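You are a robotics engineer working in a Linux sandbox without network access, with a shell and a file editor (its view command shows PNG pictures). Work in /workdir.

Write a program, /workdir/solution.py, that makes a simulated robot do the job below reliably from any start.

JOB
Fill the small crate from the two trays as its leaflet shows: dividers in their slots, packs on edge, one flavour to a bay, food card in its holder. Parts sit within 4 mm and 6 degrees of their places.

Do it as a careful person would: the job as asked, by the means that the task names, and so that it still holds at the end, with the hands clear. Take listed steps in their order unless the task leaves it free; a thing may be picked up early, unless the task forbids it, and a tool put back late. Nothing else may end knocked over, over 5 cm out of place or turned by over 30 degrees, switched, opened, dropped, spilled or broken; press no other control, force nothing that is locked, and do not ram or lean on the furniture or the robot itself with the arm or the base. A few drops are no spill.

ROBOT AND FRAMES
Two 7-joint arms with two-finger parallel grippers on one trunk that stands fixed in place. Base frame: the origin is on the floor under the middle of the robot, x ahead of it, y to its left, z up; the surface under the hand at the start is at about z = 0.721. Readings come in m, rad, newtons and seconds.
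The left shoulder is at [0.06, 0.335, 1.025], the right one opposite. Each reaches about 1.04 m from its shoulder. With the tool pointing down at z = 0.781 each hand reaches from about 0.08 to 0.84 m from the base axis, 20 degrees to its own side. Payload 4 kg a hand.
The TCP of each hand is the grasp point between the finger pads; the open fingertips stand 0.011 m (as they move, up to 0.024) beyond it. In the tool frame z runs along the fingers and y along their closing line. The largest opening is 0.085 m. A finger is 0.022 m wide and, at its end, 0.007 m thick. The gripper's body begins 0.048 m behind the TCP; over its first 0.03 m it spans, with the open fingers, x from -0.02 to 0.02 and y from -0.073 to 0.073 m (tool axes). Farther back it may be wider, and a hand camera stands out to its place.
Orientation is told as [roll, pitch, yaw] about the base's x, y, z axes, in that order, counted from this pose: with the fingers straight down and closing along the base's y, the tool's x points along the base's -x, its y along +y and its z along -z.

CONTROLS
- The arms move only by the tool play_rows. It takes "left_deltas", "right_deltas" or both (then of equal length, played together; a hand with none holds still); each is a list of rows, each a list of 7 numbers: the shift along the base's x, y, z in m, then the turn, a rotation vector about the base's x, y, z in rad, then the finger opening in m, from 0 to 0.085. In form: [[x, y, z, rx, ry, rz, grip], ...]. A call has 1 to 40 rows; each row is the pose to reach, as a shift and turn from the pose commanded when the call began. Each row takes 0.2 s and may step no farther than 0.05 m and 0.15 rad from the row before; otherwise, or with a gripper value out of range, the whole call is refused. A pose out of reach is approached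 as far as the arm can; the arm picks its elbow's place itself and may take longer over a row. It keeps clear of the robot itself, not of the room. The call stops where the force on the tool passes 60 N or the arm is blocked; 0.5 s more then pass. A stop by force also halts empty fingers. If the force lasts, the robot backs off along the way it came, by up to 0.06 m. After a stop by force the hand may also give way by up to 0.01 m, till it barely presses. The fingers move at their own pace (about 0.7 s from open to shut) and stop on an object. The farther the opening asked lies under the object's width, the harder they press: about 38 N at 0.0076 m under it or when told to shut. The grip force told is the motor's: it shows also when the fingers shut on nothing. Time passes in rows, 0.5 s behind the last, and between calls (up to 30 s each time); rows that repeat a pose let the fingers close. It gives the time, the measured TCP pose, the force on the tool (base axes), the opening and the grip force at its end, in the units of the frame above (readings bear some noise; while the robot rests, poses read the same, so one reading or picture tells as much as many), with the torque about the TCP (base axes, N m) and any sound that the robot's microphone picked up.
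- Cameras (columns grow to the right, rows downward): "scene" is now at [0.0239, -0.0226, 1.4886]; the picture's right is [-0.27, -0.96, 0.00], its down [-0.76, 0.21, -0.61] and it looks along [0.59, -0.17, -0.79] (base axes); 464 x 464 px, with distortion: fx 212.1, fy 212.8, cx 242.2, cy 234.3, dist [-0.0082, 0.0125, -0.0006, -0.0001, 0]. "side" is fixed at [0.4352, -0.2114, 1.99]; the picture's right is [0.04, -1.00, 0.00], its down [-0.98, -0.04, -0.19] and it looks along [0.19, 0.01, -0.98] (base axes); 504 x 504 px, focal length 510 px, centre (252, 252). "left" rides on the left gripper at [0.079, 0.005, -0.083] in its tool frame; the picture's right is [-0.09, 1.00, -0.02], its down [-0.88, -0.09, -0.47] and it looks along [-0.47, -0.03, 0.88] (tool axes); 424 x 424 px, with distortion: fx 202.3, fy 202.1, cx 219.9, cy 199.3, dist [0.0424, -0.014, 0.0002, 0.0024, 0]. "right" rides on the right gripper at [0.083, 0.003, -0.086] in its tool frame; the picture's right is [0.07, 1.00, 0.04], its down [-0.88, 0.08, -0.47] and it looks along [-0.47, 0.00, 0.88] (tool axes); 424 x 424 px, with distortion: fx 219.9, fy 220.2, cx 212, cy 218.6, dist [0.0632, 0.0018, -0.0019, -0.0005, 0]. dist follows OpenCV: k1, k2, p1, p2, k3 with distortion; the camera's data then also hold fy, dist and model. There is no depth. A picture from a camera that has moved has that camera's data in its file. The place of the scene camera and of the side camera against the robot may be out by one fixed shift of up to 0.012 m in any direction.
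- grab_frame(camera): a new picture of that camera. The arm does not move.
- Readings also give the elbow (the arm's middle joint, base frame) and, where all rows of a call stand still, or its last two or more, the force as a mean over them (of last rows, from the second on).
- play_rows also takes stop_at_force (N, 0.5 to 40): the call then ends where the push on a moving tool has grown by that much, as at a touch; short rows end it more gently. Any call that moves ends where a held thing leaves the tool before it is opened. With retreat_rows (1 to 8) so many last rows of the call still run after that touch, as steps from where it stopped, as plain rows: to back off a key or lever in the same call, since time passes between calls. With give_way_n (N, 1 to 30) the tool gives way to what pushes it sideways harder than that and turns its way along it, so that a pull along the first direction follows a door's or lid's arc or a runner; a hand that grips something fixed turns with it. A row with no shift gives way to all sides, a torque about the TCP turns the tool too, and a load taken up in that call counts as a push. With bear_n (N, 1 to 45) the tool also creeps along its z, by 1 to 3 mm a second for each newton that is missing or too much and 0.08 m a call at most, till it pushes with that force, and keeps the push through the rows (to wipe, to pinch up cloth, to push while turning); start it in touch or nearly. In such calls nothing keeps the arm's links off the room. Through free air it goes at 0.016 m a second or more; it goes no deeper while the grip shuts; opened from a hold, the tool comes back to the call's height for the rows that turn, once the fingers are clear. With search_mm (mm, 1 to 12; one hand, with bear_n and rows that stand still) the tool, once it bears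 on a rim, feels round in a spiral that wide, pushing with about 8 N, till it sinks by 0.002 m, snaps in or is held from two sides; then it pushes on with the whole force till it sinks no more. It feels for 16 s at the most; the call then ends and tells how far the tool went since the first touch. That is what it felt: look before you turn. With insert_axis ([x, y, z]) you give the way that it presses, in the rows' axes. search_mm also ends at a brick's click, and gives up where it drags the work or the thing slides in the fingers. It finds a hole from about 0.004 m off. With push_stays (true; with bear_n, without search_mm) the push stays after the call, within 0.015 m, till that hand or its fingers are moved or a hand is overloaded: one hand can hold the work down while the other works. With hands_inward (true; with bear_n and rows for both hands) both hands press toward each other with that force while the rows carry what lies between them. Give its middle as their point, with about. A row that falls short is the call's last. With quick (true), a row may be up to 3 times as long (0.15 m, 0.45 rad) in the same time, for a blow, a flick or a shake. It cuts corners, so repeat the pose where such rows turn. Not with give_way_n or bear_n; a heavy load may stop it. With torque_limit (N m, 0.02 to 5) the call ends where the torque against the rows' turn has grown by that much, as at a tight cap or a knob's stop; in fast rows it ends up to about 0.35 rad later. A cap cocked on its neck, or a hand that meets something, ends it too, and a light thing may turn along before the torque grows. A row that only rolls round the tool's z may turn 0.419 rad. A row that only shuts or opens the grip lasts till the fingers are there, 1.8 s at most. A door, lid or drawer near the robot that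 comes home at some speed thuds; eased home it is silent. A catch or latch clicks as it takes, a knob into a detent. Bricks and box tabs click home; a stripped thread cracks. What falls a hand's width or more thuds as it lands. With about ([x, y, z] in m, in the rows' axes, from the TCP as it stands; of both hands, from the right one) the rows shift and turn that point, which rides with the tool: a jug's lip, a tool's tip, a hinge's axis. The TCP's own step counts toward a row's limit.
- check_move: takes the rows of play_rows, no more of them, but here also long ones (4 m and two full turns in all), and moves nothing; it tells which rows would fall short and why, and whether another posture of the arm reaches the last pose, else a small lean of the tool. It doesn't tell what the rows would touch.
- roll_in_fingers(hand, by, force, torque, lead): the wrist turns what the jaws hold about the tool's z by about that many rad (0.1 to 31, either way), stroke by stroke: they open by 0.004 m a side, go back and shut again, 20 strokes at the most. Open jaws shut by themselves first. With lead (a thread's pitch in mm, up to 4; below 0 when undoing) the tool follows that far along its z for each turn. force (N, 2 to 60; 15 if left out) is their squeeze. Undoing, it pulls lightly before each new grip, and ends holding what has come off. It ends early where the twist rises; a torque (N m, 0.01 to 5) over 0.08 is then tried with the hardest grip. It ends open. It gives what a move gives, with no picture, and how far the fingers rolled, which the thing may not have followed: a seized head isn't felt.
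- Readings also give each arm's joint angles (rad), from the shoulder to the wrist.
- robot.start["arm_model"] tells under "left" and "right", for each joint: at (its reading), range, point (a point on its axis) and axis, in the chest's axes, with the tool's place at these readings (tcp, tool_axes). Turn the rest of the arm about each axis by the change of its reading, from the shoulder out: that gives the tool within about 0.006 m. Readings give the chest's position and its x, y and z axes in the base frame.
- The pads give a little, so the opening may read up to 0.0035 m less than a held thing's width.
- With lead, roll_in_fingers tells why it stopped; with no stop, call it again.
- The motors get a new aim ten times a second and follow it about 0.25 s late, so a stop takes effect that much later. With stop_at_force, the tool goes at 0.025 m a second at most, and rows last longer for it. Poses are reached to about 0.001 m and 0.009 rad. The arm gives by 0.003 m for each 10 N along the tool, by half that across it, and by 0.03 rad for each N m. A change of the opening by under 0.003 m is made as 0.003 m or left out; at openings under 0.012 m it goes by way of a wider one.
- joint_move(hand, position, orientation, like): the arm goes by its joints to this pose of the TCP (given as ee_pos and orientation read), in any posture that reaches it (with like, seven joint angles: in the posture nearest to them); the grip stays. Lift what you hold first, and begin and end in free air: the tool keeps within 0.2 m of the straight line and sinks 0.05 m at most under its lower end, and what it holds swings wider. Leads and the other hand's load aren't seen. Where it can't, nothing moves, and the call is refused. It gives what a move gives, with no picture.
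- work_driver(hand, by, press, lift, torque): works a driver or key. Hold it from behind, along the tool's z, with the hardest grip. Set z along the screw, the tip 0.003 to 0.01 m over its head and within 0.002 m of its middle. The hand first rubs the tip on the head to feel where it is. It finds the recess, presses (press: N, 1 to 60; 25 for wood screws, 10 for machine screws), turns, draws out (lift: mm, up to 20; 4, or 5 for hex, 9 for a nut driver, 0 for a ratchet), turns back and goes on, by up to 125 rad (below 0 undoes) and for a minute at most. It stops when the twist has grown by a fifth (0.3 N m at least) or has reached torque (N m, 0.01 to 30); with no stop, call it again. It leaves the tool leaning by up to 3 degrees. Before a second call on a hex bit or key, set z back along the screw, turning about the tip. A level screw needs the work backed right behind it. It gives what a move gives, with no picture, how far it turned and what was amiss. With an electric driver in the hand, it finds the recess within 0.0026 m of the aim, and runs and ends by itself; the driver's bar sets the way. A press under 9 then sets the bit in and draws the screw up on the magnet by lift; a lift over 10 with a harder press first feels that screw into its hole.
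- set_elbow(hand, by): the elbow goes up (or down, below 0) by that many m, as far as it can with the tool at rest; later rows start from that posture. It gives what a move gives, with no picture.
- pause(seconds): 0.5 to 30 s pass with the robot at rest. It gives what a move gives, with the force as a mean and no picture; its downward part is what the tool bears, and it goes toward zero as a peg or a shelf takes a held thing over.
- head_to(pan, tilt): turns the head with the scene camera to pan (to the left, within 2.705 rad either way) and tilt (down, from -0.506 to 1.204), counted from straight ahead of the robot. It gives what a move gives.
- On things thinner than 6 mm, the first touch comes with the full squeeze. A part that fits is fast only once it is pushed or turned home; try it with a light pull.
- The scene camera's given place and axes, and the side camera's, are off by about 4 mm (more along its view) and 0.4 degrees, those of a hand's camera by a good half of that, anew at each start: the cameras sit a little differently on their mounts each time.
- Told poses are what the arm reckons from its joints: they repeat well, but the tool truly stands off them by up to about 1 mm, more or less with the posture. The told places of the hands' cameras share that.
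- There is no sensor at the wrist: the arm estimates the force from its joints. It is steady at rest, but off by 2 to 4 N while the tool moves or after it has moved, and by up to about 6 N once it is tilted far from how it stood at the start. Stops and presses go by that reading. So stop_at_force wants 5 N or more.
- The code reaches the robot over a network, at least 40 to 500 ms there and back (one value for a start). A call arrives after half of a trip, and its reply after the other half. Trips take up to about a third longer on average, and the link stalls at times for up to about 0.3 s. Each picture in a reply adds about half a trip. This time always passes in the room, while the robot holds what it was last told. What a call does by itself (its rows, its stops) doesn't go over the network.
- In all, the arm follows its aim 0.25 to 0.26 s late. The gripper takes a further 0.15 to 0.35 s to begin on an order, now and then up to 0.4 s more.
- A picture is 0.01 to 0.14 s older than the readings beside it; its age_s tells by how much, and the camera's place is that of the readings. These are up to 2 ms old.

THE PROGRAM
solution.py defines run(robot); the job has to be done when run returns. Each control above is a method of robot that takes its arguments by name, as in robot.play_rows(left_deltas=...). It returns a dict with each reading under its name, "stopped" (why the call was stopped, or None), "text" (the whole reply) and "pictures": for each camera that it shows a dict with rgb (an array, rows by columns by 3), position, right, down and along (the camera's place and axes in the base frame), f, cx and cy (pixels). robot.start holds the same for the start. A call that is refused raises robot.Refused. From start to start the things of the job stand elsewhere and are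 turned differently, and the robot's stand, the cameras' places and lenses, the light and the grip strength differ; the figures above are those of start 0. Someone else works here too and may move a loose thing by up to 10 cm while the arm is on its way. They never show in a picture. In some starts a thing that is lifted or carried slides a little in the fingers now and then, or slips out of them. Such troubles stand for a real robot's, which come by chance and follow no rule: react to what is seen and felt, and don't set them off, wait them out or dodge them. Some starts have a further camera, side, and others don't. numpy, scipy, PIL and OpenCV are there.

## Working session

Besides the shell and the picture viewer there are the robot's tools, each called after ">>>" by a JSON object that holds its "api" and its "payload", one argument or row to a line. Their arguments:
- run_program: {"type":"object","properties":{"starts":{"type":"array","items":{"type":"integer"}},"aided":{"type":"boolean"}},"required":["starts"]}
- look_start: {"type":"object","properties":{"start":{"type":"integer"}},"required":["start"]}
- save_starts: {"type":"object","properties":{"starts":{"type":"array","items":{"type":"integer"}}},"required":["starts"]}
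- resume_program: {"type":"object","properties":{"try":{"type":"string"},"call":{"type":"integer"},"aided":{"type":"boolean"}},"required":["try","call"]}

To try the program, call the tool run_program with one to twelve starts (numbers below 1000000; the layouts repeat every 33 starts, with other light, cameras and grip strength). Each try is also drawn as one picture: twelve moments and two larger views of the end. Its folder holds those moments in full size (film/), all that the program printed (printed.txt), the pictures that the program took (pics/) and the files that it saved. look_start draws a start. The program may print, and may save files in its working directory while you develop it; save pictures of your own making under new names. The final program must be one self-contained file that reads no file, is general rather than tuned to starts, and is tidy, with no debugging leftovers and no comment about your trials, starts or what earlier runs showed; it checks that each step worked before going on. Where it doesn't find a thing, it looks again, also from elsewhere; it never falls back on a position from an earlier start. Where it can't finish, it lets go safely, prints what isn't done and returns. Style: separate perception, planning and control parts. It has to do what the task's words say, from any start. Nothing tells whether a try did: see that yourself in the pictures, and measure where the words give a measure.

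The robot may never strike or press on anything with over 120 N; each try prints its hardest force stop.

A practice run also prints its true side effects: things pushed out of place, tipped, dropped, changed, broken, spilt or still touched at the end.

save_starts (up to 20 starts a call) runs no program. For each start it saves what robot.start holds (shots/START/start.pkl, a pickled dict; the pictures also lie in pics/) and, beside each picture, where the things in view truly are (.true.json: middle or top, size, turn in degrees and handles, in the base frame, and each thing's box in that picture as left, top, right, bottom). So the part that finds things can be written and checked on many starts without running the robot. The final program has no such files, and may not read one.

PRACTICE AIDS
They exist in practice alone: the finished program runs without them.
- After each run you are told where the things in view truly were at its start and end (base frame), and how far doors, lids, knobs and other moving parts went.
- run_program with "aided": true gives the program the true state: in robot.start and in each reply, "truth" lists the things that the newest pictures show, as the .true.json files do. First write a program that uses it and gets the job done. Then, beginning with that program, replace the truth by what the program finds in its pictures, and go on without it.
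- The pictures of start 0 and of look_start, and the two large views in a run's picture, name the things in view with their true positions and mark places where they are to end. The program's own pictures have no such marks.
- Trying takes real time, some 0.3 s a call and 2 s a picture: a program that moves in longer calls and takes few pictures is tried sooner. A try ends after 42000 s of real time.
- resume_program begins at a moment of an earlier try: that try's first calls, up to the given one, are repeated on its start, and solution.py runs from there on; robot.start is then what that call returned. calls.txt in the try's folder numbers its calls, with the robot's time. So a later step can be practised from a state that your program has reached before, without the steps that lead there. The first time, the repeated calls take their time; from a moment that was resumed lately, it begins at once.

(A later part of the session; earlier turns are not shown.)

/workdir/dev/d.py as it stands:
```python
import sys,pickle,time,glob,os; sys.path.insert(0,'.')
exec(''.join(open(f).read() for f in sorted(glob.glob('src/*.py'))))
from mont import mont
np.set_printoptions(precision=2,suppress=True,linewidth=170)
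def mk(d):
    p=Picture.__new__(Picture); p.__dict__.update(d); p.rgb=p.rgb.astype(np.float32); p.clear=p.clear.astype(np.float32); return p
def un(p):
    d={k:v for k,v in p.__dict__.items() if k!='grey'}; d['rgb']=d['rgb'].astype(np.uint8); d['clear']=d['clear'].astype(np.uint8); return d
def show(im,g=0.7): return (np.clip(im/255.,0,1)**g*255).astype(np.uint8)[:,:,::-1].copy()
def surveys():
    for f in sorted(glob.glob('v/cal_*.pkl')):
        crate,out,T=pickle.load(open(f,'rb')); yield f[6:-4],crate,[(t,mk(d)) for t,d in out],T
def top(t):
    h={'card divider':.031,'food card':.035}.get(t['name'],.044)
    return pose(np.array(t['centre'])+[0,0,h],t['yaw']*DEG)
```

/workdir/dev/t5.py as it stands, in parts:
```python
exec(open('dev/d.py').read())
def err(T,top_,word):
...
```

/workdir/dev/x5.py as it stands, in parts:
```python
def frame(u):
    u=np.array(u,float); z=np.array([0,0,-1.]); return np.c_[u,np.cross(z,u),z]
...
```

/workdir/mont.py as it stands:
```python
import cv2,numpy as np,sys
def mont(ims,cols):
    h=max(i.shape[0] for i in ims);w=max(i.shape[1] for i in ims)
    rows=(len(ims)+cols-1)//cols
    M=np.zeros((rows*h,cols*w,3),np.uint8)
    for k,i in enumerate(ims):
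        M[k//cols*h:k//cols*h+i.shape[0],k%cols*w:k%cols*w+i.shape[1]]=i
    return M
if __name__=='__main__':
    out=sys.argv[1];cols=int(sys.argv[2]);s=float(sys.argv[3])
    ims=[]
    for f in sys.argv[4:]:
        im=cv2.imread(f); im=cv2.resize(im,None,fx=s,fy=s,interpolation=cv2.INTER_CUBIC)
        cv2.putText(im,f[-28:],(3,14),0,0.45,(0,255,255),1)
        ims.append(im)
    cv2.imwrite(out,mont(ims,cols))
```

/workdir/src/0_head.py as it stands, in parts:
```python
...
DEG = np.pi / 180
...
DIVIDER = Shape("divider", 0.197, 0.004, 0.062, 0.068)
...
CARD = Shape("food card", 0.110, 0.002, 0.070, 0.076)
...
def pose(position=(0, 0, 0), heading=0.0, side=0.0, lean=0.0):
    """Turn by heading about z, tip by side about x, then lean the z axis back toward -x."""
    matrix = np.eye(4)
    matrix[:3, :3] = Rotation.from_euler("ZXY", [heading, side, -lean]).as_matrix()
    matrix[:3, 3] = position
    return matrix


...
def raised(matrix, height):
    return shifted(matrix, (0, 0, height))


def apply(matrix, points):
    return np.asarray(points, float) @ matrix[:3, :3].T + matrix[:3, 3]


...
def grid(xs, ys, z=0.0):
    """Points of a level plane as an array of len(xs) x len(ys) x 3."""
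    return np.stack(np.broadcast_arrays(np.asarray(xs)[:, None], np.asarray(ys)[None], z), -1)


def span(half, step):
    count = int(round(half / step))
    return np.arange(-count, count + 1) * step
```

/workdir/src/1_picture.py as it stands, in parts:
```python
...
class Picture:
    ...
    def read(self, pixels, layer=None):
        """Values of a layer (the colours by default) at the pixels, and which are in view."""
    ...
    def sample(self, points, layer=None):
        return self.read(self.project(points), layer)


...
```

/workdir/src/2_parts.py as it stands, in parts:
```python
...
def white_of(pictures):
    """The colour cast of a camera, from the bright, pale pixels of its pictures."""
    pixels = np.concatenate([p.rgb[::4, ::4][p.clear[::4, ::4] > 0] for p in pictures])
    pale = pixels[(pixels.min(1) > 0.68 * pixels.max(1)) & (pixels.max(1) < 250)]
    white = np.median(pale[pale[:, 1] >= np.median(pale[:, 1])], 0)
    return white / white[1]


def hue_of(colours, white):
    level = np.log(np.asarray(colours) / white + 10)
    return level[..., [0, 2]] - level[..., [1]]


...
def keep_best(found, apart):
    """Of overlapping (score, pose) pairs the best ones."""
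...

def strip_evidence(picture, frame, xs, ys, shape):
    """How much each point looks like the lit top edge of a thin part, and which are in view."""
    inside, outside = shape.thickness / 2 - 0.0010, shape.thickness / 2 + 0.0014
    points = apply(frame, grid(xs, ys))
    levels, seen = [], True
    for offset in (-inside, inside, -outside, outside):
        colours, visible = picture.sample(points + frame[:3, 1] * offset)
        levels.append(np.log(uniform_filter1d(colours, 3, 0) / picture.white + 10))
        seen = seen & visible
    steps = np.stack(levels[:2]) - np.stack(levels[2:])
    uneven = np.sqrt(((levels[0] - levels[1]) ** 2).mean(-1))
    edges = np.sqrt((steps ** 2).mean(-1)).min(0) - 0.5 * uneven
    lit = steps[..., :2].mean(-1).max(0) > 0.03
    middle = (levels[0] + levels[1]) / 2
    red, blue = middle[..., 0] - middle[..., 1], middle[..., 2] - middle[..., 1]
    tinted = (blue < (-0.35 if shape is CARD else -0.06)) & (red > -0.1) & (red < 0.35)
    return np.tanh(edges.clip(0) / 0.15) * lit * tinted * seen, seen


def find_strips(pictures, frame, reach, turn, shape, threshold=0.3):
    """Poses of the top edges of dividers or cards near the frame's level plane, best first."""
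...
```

```bash
cd /workdir; cat > dev/t6.py <<'E'
exec(open('dev/d.py').read())
ims=[]
for name,crate,L,T in surveys():
    for h in('left','right'):
        w=white_of([p for t,p in L if t.startswith(h)])
        for t,p in L:
            if t.startswith(h): p.white=w
    P=[p for t,p in L if 'rack' in t]
    F=crate@pose((-.195,0,.068),np.pi/2)
    d=find_strips(P,F,(.16,.07),9*DEG,DIVIDER,0.3)[0][1]; c=find_strips(P,raised(F,.008),(.16,.07),9*DEG,CARD,0.3)[0][1]
    hu=lambda p,t:np.median(hue_of(p.sample(apply(t,grid(span(.04,.002),[0.])))[0][:,0],p.white),0)
    print(name,[hu(p,d) for p in P[::3]],[hu(p,c) for p in P])
    if name=='37':
        xs,ys=span(.24,.002),span(.07,.0005)
        for p in P:
            e,seen=strip_evidence(p,F,xs,ys,DIVIDER); v,_=p.sample(apply(F,grid(xs,ys)))
            ims+=[cv2.resize(show(v).transpose(1,0,2),(720,210)),cv2.resize(np.repeat((e.T*255).astype(np.uint8)[...,None],3,2),(720,210))]
cv2.imwrite('v/a.png',mont(ims,2))
E
rm -f v/a.png; python3 dev/t6.py | sed 's/array//g'
```

```text
33 [([ 0.12, -0.2 ], dtype=float32), ([ 0.12, -0.18], dtype=float32)] [([ 0.13, -0.7 ], dtype=float32), ([ 0.09, -0.49], dtype=float32), ([ 0.1 , -0.49], dtype=float32), ([ 0.08, -0.42], dtype=float32)]
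37 [([ 0.1 , -0.22], dtype=float32), ([ 0.09, -0.19], dtype=float32)] [([ 0.1 , -0.51], dtype=float32), ([ 0.1 , -0.42], dtype=float32), ([ 0.13, -0.55], dtype=float32), ([ 0.11, -0.45], dtype=float32)]
47 [([ 0.12, -0.31], dtype=float32), ([ 0.1 , -0.28], dtype=float32)] [([ 0.09, -0.66], dtype=float32), ([ 0.05, -0.48], dtype=float32), ([ 0.07, -0.58], dtype=float32), ([ 0.06, -0.53], dtype=float32)]
50 [([ 0.14, -0.21], dtype=float32), ([ 0.12, -0.17], dtype=float32)] [([ 0.21, -0.81], dtype=float32), ([ 0.14, -0.69], dtype=float32), ([ 0.15, -0.67], dtype=float32), ([ 0.12, -0.61], dtype=float32)]
59 [([ 0.12, -0.31], dtype=float32), ([ 0.1 , -0.27], dtype=float32)] [([ 0.23, -0.77], dtype=float32), ([ 0.19, -0.69], dtype=float32), ([ 0.17, -0.7 ], dtype=float32), ([ 0.16, -0.69], dtype=float32)]
61 [([ 0.11, -0.25], dtype=float32), ([ 0.09, -0.21], dtype=float32)] [([ 0.14, -0.61], dtype=float32), ([ 0.11, -0.6 ], dtype=float32), ([ 0.15, -0.57], dtype=float32), ([ 0.11, -0.56], dtype=float32)]
65 [([ 0.09, -0.18], dtype=float32), ([ 0.1 , -0.16], dtype=float32)] [([ 0.11, -0.56], dtype=float32), ([ 0.08, -0.42], dtype=float32), ([ 0.16, -0.59], dtype=float32), ([ 0.13, -0.48], dtype=float32)]
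```

View /workdir/v/a.png

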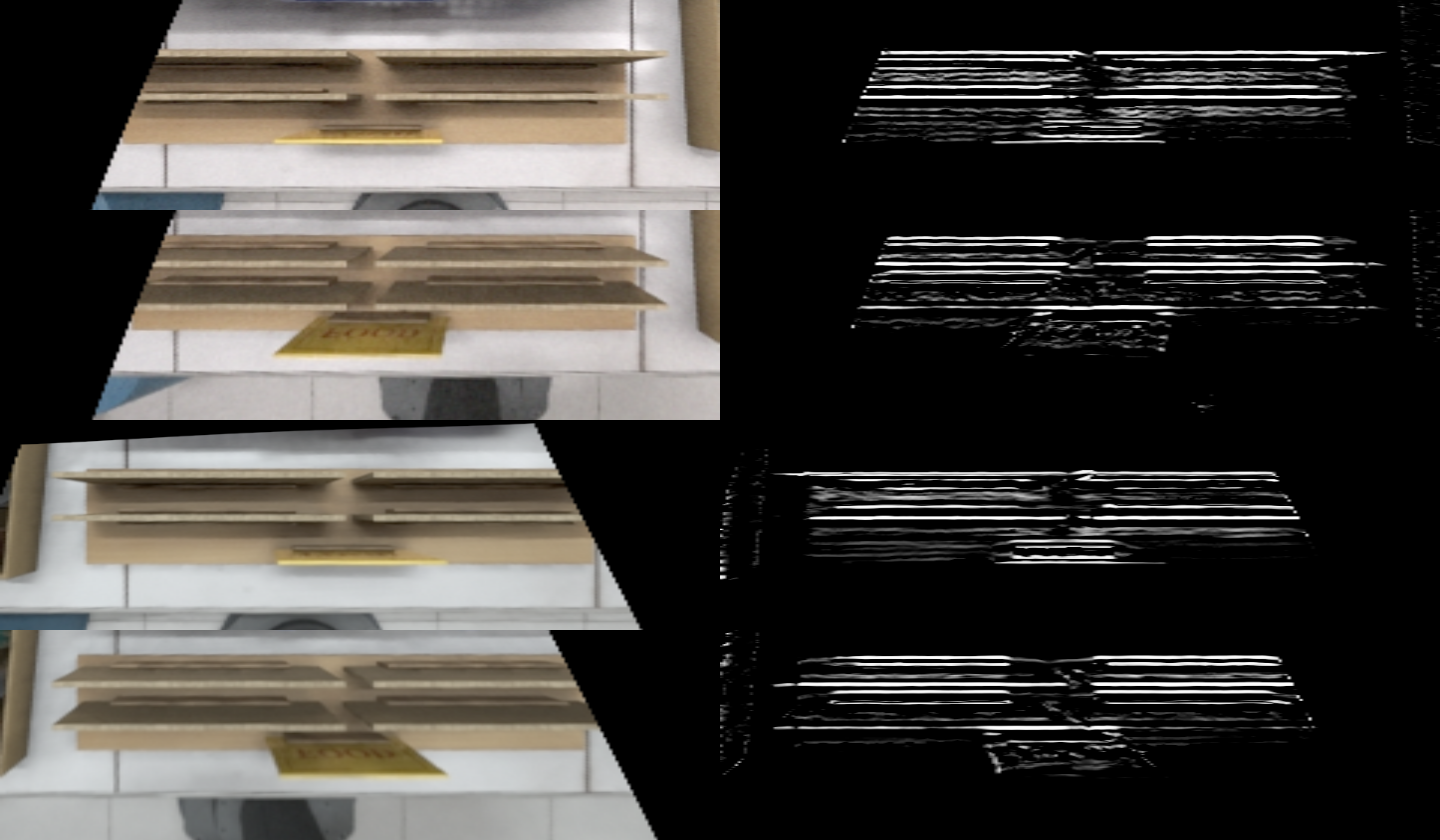

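```bash
cd /workdir; python3 - <<'E'
s=open('/workdir/src/2_parts.py').read()
a=s.index('def strip_evidence')
s=s[:a]+'''def card_tint(colours, white, shape):
    """How far the colours are those of a divider's board, or of the yellow card: 0 to 1."""
    red, blue = np.moveaxis(hue_of(colours, white), -1, 0)
    pale, full = (0.25, 0.42) if shape is CARD else (0.04, 0.12)
    return np.clip((-blue - pale) / (full - pale), 0, 1) * (red > -0.1) * (red < 0.35)


def strip_evidence(picture, frame, xs, ys, shape):
    """For each point: whether a lit, thin edge runs through it, its tint, and if it is in view."""
    inside, outside = shape.thickness / 2 - 0.0010, shape.thickness / 2 + 0.0014
    points = apply(frame, grid(xs, ys))
    samples = [picture.sample(points + frame[:3, 1] * offset)
               for offset in (-inside, inside, -outside, outside)]
    colours = uniform_filter1d(np.stack([colour for colour, _ in samples]), 3, 1)
    seen = np.all([visible for _, visible in samples], 0)
    levels = np.log(colours + 10)
    steps = levels[:2] - levels[2:]
    uneven = np.sqrt(((levels[0] - levels[1]) ** 2).mean(-1))
    edges = np.sqrt((steps ** 2).mean(-1)).min(0) - 0.4 * uneven
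    lit = steps[..., :2].mean(-1).max(0) > 0.03
    tint = card_tint(colours[:2].mean(0), picture.white, shape)
    return np.tanh(edges.clip(0) / 0.12) * lit * seen, tint, seen


def find_strips(pictures, frame, reach, turn, shape, threshold=0.5):
    """Poses of the top edges of dividers or cards near the frame's level plane, best first."""
    step = 0.002
    xs, ys = span(reach[0] + shape.length / 2 + 0.012, step), span(reach[1], 0.0005)
    body = int(shape.length / step) | 1
    end = np.r_[np.full(3, -1 / 3), np.full(3, 1 / 3), np.zeros(body)]
    found = []
    for angle in span(turn, 0.6 * DEG):
        turned = frame @ pose(heading=angle)
        edges, tints, seen = map(np.array, zip(*(strip_evidence(picture, turned, xs, ys, shape)
                                                 for picture in pictures)))
        tint = np.where(seen, tints, 1).min(0)
        evidence = tint * (np.sqrt(edges).sum(0) / seen.sum(0).clip(min(2, len(pictures)))) ** 2
        ends = [cv2.filter2D(tint, -1, kernel[:, None]) for kernel in (end, end[::-1].copy())]
        score = uniform_filter1d(evidence, body, 0, mode="constant") * (1 + 0.4 * np.maximum(*ends))
        score[abs(xs) > reach[0]] = 0
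        peaks = (score > threshold) & (score >= cv2.dilate(score, np.ones((21, 9), np.uint8)))
        found += [(score[i, j], turned @ pose((xs[i], ys[j], 0))) for i, j in np.argwhere(peaks)]
    return keep_best(found, (0.9 * shape.length, 0.011))


'''
open('/workdir/src/2_parts.py','w').write(s)
E
python3 dev/t5.py s
```

```text
33 divider 1.20- 1.16(2 -1 0) 1.03- 0.89(2 0 0) 0.34- 0.26- 3.5s
33 food 1.06(4 -1 1) 6.2s
37 divider 1.25(-0 1 0) 1.24(2 -0 0) 1.10(3 -1 0) 0.89(2 -0 0) 0.62- 0.48- 3.8s
37 food 1.24(4 -2 1) 6.6s
47 divider 1.22(0 0 0) 1.18(1 -0 0) 1.15(1 -1 0) 0.75(0 1 0) 0.28- 0.19- 3.0s
47 food 1.24(-3 -2 0) 0.57- 0.55- 0.42- 0.31- 0.27- 5.4s
50 divider 1.27(2 -0 0) 1.26(3 -0 0) 1.24(-0 1 0) 1.15(2 -0 1) 0.84- 0.37- 3.4s
50 food 1.23(-5 -2 0) 5.8s
59 divider 1.27(1 0 -0) 1.17(-0 0 -0) 1.17(-0 1 -0) 1.05(-0 1 -0) 0.57- 0.35- 2.9s
59 food 1.22(-3 -1 1) 0.96- 0.70- 0.56- 0.54- 0.48- 5.3s
61 divider 1.22(1 1 0) 1.11(-1 -0 0) 1.09(1 0 0) 0.91(-1 -1 0) 0.46- 0.25- 3.1s
61 food 1.07(3 -1 -0) 5.7s
65 divider 1.21(1 -0 -0) 1.19(3 -1 -0) 1.04(1 0 -0) 0.97(3 -0 -0) 0.24- 0.23(2 14 -9) 3.1s
65 food 1.17(-4 -2 -0) 0.17- 5.6s
```

```bash
cd /workdir && ls -la . src dev && cat src/0_head.py src/1_picture.py
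```

```text
.:
total 76
drwxr-xr-x  9 agent agent  4096 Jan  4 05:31 .
drwxr-xr-x 22 root  root   4096 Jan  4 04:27 ..
drwxr-xr-x  2 agent agent  4096 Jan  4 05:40 dev
-rw-r--r--  1 agent agent   518 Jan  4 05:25 lm.py
-rw-r--r--  1 agent agent   640 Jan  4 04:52 mont.py
drwxr-xr-x  2 agent agent  4096 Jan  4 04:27 pics
drwxr-xr-x 16 agent agent  4096 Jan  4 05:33 runs
drwxr-xr-x 35 agent agent  4096 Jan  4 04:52 shots
-rw-r--r--  1 agent agent 20648 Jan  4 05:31 solution.py
drwxr-xr-x  2 agent agent  4096 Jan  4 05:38 src
drwxr-xr-x  3 agent agent  4096 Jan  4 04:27 start0
-rw-r--r--  1 agent agent   320 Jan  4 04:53 tr.py
-rw-r--r--  1 agent agent   195 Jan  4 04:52 up.py
drwxr-xr-x  2 agent agent  4096 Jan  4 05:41 v

dev:
total 104
drwxr-xr-x 2 agent agent 4096 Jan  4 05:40 .
drwxr-xr-x 9 agent agent 4096 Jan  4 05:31 ..
-rw-r--r-- 1 agent agent  887 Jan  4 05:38 d.py
-rw-r--r-- 1 agent agent 3322 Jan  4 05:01 fit0.py
-rw-r--r-- 1 agent agent 1780 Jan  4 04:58 geo.py
-rw-r--r-- 1 agent agent 1768 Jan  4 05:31 job_survey.py
-rw-r--r-- 1 agent agent  659 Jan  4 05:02 kin.py
-rw-r--r-- 1 agent agent  259 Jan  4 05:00 m1.py
-rw-r--r-- 1 agent agent  597 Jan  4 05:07 m2.py
-rw-r--r-- 1 agent agent  958 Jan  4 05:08 m3.py
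-rw-r--r-- 1 agent agent  672 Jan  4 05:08 m4.py
-rw-r--r-- 1 agent agent 1414 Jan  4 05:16 m5.py
-rw-r--r-- 1 agent agent  708 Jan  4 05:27 m6.py
-rw-r--r-- 1 agent agent  720 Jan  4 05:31 t1.py
-rw-r--r-- 1 agent agent 1294 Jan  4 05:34 t2.py
-rw-r--r-- 1 agent agent  947 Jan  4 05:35 t3.py
-rw-r--r-- 1 agent agent  401 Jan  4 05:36 t4.py
-rw-r--r-- 1 agent agent 1327 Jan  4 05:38 t5.py
-rw-r--r-- 1 agent agent  931 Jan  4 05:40 t6.py
-rw-r--r-- 1 agent agent 1370 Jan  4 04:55 x1.py
-rw-r--r-- 1 agent agent 2004 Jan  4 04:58 x2.py
-rw-r--r-- 1 agent agent 1853 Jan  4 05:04 x3.py
-rw-r--r-- 1 agent agent 1978 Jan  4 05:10 x4.py
-rw-r--r-- 1 agent agent 4308 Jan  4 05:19 x5.py
-rw-r--r-- 1 agent agent 2597 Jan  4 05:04 xlib.py

src:
total 40
drwxr-xr-x 2 agent agent 4096 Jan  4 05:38 .
drwxr-xr-x 9 agent agent 4096 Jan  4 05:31 ..
-rw-r--r-- 1 agent agent 3596 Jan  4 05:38 0_head.py
-rw-r--r-- 1 agent agent 9495 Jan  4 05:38 1_picture.py
-rw-r--r-- 1 agent agent 7926 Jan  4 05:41 2_parts.py
-rw-r--r-- 1 agent agent 2063 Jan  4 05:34 4_reach.py
-rw-r--r-- 1 agent agent 3929 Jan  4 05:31 6_control.py
"""Fill the small crate as its leaflet shows: dividers, packs by flavour, food card.

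Lengths are in metres and angles in radians. A pose is a 4 x 4 matrix in the base frame.
The crate's frame lies on the table under the middle of its rim, y along its length.
A part's frame lies in the middle of its top edge, x along that edge and z up.
A hand's frame lies between the shut fingertips, x toward its camera and z toward its wrist.
"""
from collections import namedtuple
from dataclasses import dataclass, field
from functools import cached_property
from itertools import permutations, product

import cv2
import numpy as np
from scipy.ndimage import gaussian_filter1d, uniform_filter1d
from scipy.optimize import least_squares, linear_sum_assignment, minimize
from scipy.spatial.transform import Rotation

DEG = np.pi / 180

# ======================================================================================
# The things of the job and the robot's build
# ======================================================================================

Shape = namedtuple("Shape", "name length thickness height rest_top")
DIVIDER = Shape("divider", 0.197, 0.004, 0.062, 0.068)
PACK = Shape("pack", 0.186, 0.021, 0.088, 0.092)
CARD = Shape("food card", 0.110, 0.002, 0.070, 0.076)

FLAVOURS = ("strawberry", "pandan", "vanilla", "chocolate", "orange")
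PACKS_PER_BAY = 3

RIM_HEIGHT = 0.099
RIM_OUTER = (0.1125, 0.2055)
RIM_INNER = (0.1004, 0.1934)
CRATE_FLOOR = 0.004
SLOTS_Y = (0.117, 0.039, -0.039, -0.117)
BAYS_Y = (0.156, 0.078, 0.0, -0.078, -0.156)
BAY_PITCH = 0.0243
HOLDER_X, HOLDER_TOP = -0.1165, 0.122
TRAY_PITCH, TRAY_SLOTS = 0.040, 8

TABLE_GUESS = 0.72
SHOULDERS = {"left": np.array([0.06, 0.335, 1.025]), "right": np.array([0.06, -0.335, 1.025])}
UPPER_ARM, FOREARM, HAND_LENGTH = 0.421, 0.314, 0.333
TIP_BEYOND_TCP = 0.024
FINGER_WIDTH = 0.022
WIDE_OPEN = 0.085


# ======================================================================================
# Geometry
# ======================================================================================

def pose(position=(0, 0, 0), heading=0.0, side=0.0, lean=0.0):
    """Turn by heading about z, tip by side about x, then lean the z axis back toward -x."""
    matrix = np.eye(4)
    matrix[:3, :3] = Rotation.from_euler("ZXY", [heading, side, -lean]).as_matrix()
    matrix[:3, 3] = position
    return matrix


def angles_of(matrix):
    """Heading, side and lean of a pose."""
    return Rotation.from_matrix(matrix[:3, :3]).as_euler("ZXY") * (1, 1, -1)


def heading_of(matrix):
    return np.arctan2(-matrix[0, 1], matrix[1, 1])


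def shifted(matrix, shift):
    """The pose moved along the base's axes."""
    return pose(shift) @ matrix


def raised(matrix, height):
    return shifted(matrix, (0, 0, height))


def apply(matrix, points):
    return np.asarray(points, float) @ matrix[:3, :3].T + matrix[:3, 3]


def relative(frame, matrix):
    """The pose as seen in the given frame."""
    return np.linalg.solve(frame, matrix)


def turn_between(first, second):
    return Rotation.from_matrix(second[:3, :3] @ first[:3, :3].T).as_rotvec()


def distance(first, second):
    return np.linalg.norm(first[:3, 3] - second[:3, 3])


def wrap(angle, period=2 * np.pi):
    return (angle + period / 2) % period - period / 2


def grid(xs, ys, z=0.0):
    """Points of a level plane as an array of len(xs) x len(ys) x 3."""
    return np.stack(np.broadcast_arrays(np.asarray(xs)[:, None], np.asarray(ys)[None], z), -1)


def span(half, step):
    count = int(round(half / step))
    return np.arange(-count, count + 1) * step


# ======================================================================================
# Perception: pictures and the crate
# ======================================================================================

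class Picture:
    """A camera picture that can be read at points of the room."""

    def __init__(self, data, hand=None, opening=0.0, mount=np.zeros(6), white=np.ones(3)):
        self.rgb = np.asarray(data["rgb"], np.float32)
        self.focal = np.array([data["f"], data.get("fy", data["f"])])
        self.centre = np.array([data["cx"], data["cy"]]) - 0.5
        self.dist = data.get("dist", (0, 0, 0, 0, 0))
        self.told = pose(data["position"])
        axes = np.array([data["right"], data["down"], data["along"]]).T
        self.told[:3, :3] = Rotation.from_matrix(axes).as_matrix()
        self.hand, self.white = hand, white
        self.set_mount(mount)
        self.clear = np.ones(self.rgb.shape[:2], np.float32)
        if hand is not None:
            self._mask_gripper(opening)

    @cached_property
    def grey(self):
        return np.log(cv2.GaussianBlur(self.rgb[..., :2].mean(-1), (0, 0), 0.5) + 20)

    def set_mount(self, mount):
        """Correct the told camera pose by a shift and a rotation vector in its own axes."""
        error = pose(mount[:3])
        error[:3, :3] = Rotation.from_rotvec(mount[3:]).as_matrix()
        self.camera = self.told @ error

    def _mask_gripper(self, opening):
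        gap = opening / 2 - 0.001
        tip = 0.013 * (opening / WIDE_OPEN) ** 3 - 0.003
        finger = [(0.013, gap, tip), (0.013, gap + 0.012, tip),
                  (0.016, gap, 0.045), (0.016, gap + 0.016, 0.045)]
        links = [(0.018, gap, tip + 0.036), (0.018, gap + 0.036, tip + 0.04),
                 (0.022, gap - 0.002, 0.09), (0.022, 0.08, 0.095), (0.022, 0.075, 0.065)]
        palm = [(0.02, 0.0, 0.078), (0.02, 0.05, 0.078), (0.035, 0.0, 0.11), (0.035, 0.05, 0.11)]
        for piece, mirror in product((finger, links, palm), (1, -1)):
            corners = [(x * flip, y * mirror, z) for x, y, z in piece for flip in (1, -1)]
            pixels = self.project(apply(self.hand, corners), limit=np.inf)
            cv2.fillConvexPoly(self.clear, cv2.convexHull(pixels.round().astype(np.int32)), 0)

    def project(self, points, limit=3.0):
        local = (points - self.camera[:3, 3]) @ self.camera[:3, :3]
        depth = np.maximum(local[..., 2], 1e-3)
        x, y = local[..., 0] / depth, local[..., 1] / depth
        k1, k2, p1, p2, k3 = self.dist
        square = x * x + y * y
        r = np.minimum(square, 3.0)
        gain = 1 + r * (k1 + r * (k2 + r * k3))
        pixels = np.stack([x * gain + 2 * p1 * x * y + p2 * (r + 2 * x * x),
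                           y * gain + p1 * (r + 2 * y * y) + 2 * p2 * x * y], -1)
        pixels = pixels * self.focal + self.centre
        pixels[square > limit] = -1000
        return pixels

    def read(self, pixels, layer=None):
        """Values of a layer (the colours by default) at the pixels, and which are in view."""
        layer = self.rgb if layer is None else layer
        flat = pixels.reshape(-1, 2).astype(np.float32)
        count = len(flat)
        flat = np.pad(flat, ((0, -count % 1024), (0, 0))).reshape(-1, 1024, 2)
        values = cv2.remap(layer, flat, None, cv2.INTER_LINEAR)
        clear = cv2.remap(self.clear, flat, None, cv2.INTER_LINEAR)
        shape = pixels.shape[:-1]
        return (values.reshape(-1, *layer.shape[2:])[:count].reshape(shape + layer.shape[2:]),
                clear.ravel()[:count].reshape(shape) > 0.99)

    def sample(self, points, layer=None):
        return self.read(self.project(points), layer)


def blueness(rgb):
    excess = (rgb[..., 2] - rgb[..., :2].max(-1)) / (rgb[..., 2] + 20)
    return np.clip((excess - 0.10) / 0.2, 0, 1).astype(np.float32)


def rim_outline(half, step):
    """Points along the straight parts of a rim edge, with their outward normals."""
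    points, normals = [], []
    for axis, sign in product((0, 1), (-1, 1)):
        for along in span(RIM_INNER[1 - axis] - 0.006, step):
            point, normal = [along, along, RIM_HEIGHT], [0, 0, 0]
            point[axis], normal[axis] = sign * half[axis], sign
            points.append(point)
            normals.append(normal)
    return np.array(points), np.array(normals, float)


def search_crate(pictures, guess, reach, turn, step, heights=(0.0,)):
    """The pose near the guess whose rim is blue and whose surroundings are not, and its score."""
    edge, normals = rim_outline(RIM_OUTER, 0.025)
    outside = edge + normals * max(0.006, 1.5 * step)
    probes = np.stack([edge - normals * max(0.006, step), outside, outside * (1, 1, 0)])
    shifts = np.concatenate([grid(span(reach[0], step), span(reach[1], step), z).reshape(-1, 3)
                             for z in heights])
    layers = [blueness(cv2.GaussianBlur(p.rgb, (0, 0), 0.8)) for p in pictures]
    best = (-np.inf, guess)
    for angle in span(turn, step / 0.25):
        turned = guess @ pose(heading=angle)
        points = apply(turned, probes)[None] + shifts[:, None, None]
        score = 0
        for picture, layer in zip(pictures, layers):
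            blue, seen = picture.sample(points, layer)
            around = np.where(seen[:, 1:], blue[:, 1:], 1).min(1)
            score = score + ((blue[:, 0] - around) * (seen[:, 0] & seen[:, 1])).mean(1)
        index = score.argmax()
        if score[index] > best[0]:
            best = (score[index], shifted(turned, shifts[index]))
    return best[1], best[0] / len(pictures)


class Rim:
    """Fits the crate's pose, and if asked the cameras' mounts, to the rim's two top edges."""

    def __init__(self):
        outer, outer_normals = rim_outline(RIM_OUTER, 0.005)
        inner, inner_normals = rim_outline(RIM_INNER, 0.005)
        self.points = np.concatenate([outer, inner])
        self.off_rim = np.concatenate([outer_normals, -inner_normals])
        self.is_outer = np.arange(len(self.points)) < len(outer)
        self.along = np.cross(self.off_rim, (0, 0, 1))

    def edges(self, picture, crate, window):
        """Indices of the edge points found, their pixels and the edge's normals there."""
        points = apply(crate, self.points)
        pixels = picture.project(points)
        tangent = picture.project(apply(crate, self.points + self.along * 1e-3)) - pixels
        off_rim = picture.project(apply(crate, self.points + self.off_rim * 1e-3)) - pixels
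        normal = tangent[:, ::-1] * (1, -1) / (np.linalg.norm(tangent, axis=1)[:, None] + 1e-9)
        normal *= np.sign((normal * off_rim).sum(1))[:, None]
        steps = span(window + 2, 0.5)
        profile, seen = picture.read(pixels[:, None] + normal[:, None] * steps[:, None],
                                     cv2.GaussianBlur(picture.rgb, (0, 0), 0.7))
        slope = np.linalg.norm(profile[:, 2:] - profile[:, :-2], axis=-1)
        slope[:, :3] = slope[:, -3:] = 0
        rows, peak = np.arange(len(points)), slope.argmax(1).clip(3, slope.shape[1] - 4)
        before, top, after = (slope[rows, peak + k] for k in (-1, 0, 1))
        offset = steps[peak + 1] + 0.25 * (before - after) / (before - 2 * top + after - 1e-6)
        facing = (apply(np.linalg.inv(crate), picture.camera[:3, 3]) - self.points) * self.off_rim
        good = (seen.all(1) & (top > 8) & (before > 0) & (after > 0)
                & (blueness(profile[rows, peak - 3]) > 0.3)
                & ~(self.is_outer & (facing.sum(1) > 0)))
        return np.flatnonzero(good), (pixels + normal * offset[:, None])[good], normal[good]

    def errors(self, picture, crate, edges):
        indices, pixels, normals = edges
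        return ((picture.project(apply(crate, self.points[indices])) - pixels) * normals).sum(1)

    def support(self, picture, crate):
        """How many points of the long and of the short edges lie where the pose has them."""
        edges = self.edges(picture, crate, 3)
        close = edges[0][abs(self.errors(picture, crate, edges)) < 0.8]
        long_edge = self.off_rim[close, 0] != 0
        return long_edge.sum(), (~long_edge).sum()

    def fit(self, groups, crate, calibrate=False, free_height=False, windows=(6, 4, 2, 2)):
        """Groups are lists of pictures by one camera. Gives the pose and the groups' mounts."""
        spread = [0.02, 0.02, 0.02 if free_height else 1e-4, 5 * DEG]
        spread = np.array(spread + ([0.004] * 3 + [0.4 * DEG] * 3) * len(groups) * calibrate)
        pictures = [picture for group in groups for picture in group]

        def settle(values):
            values = values * spread
            mounts = values[4:].reshape(-1, 6)
            for group, mount in zip(groups, mounts):
                for picture in group:
                    picture.set_mount(mount)
            return crate @ pose(values[:3], values[3]), mounts

        def residuals(values, found):
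            fitted = settle(values)[0]
            return np.concatenate([self.errors(p, fitted, e) for p, e in zip(pictures, found)]
                                  + [values])

        values = np.zeros(len(spread))
        for window in windows:
            fitted = settle(values)[0]
            found = [self.edges(picture, fitted, window) for picture in pictures]
            values = least_squares(residuals, values, args=(found,), loss="soft_l1", f_scale=0.3,
                                   xtol=1e-4, ftol=1e-5, max_nfev=25).x
        return settle(values)


RIM = Rim()
```

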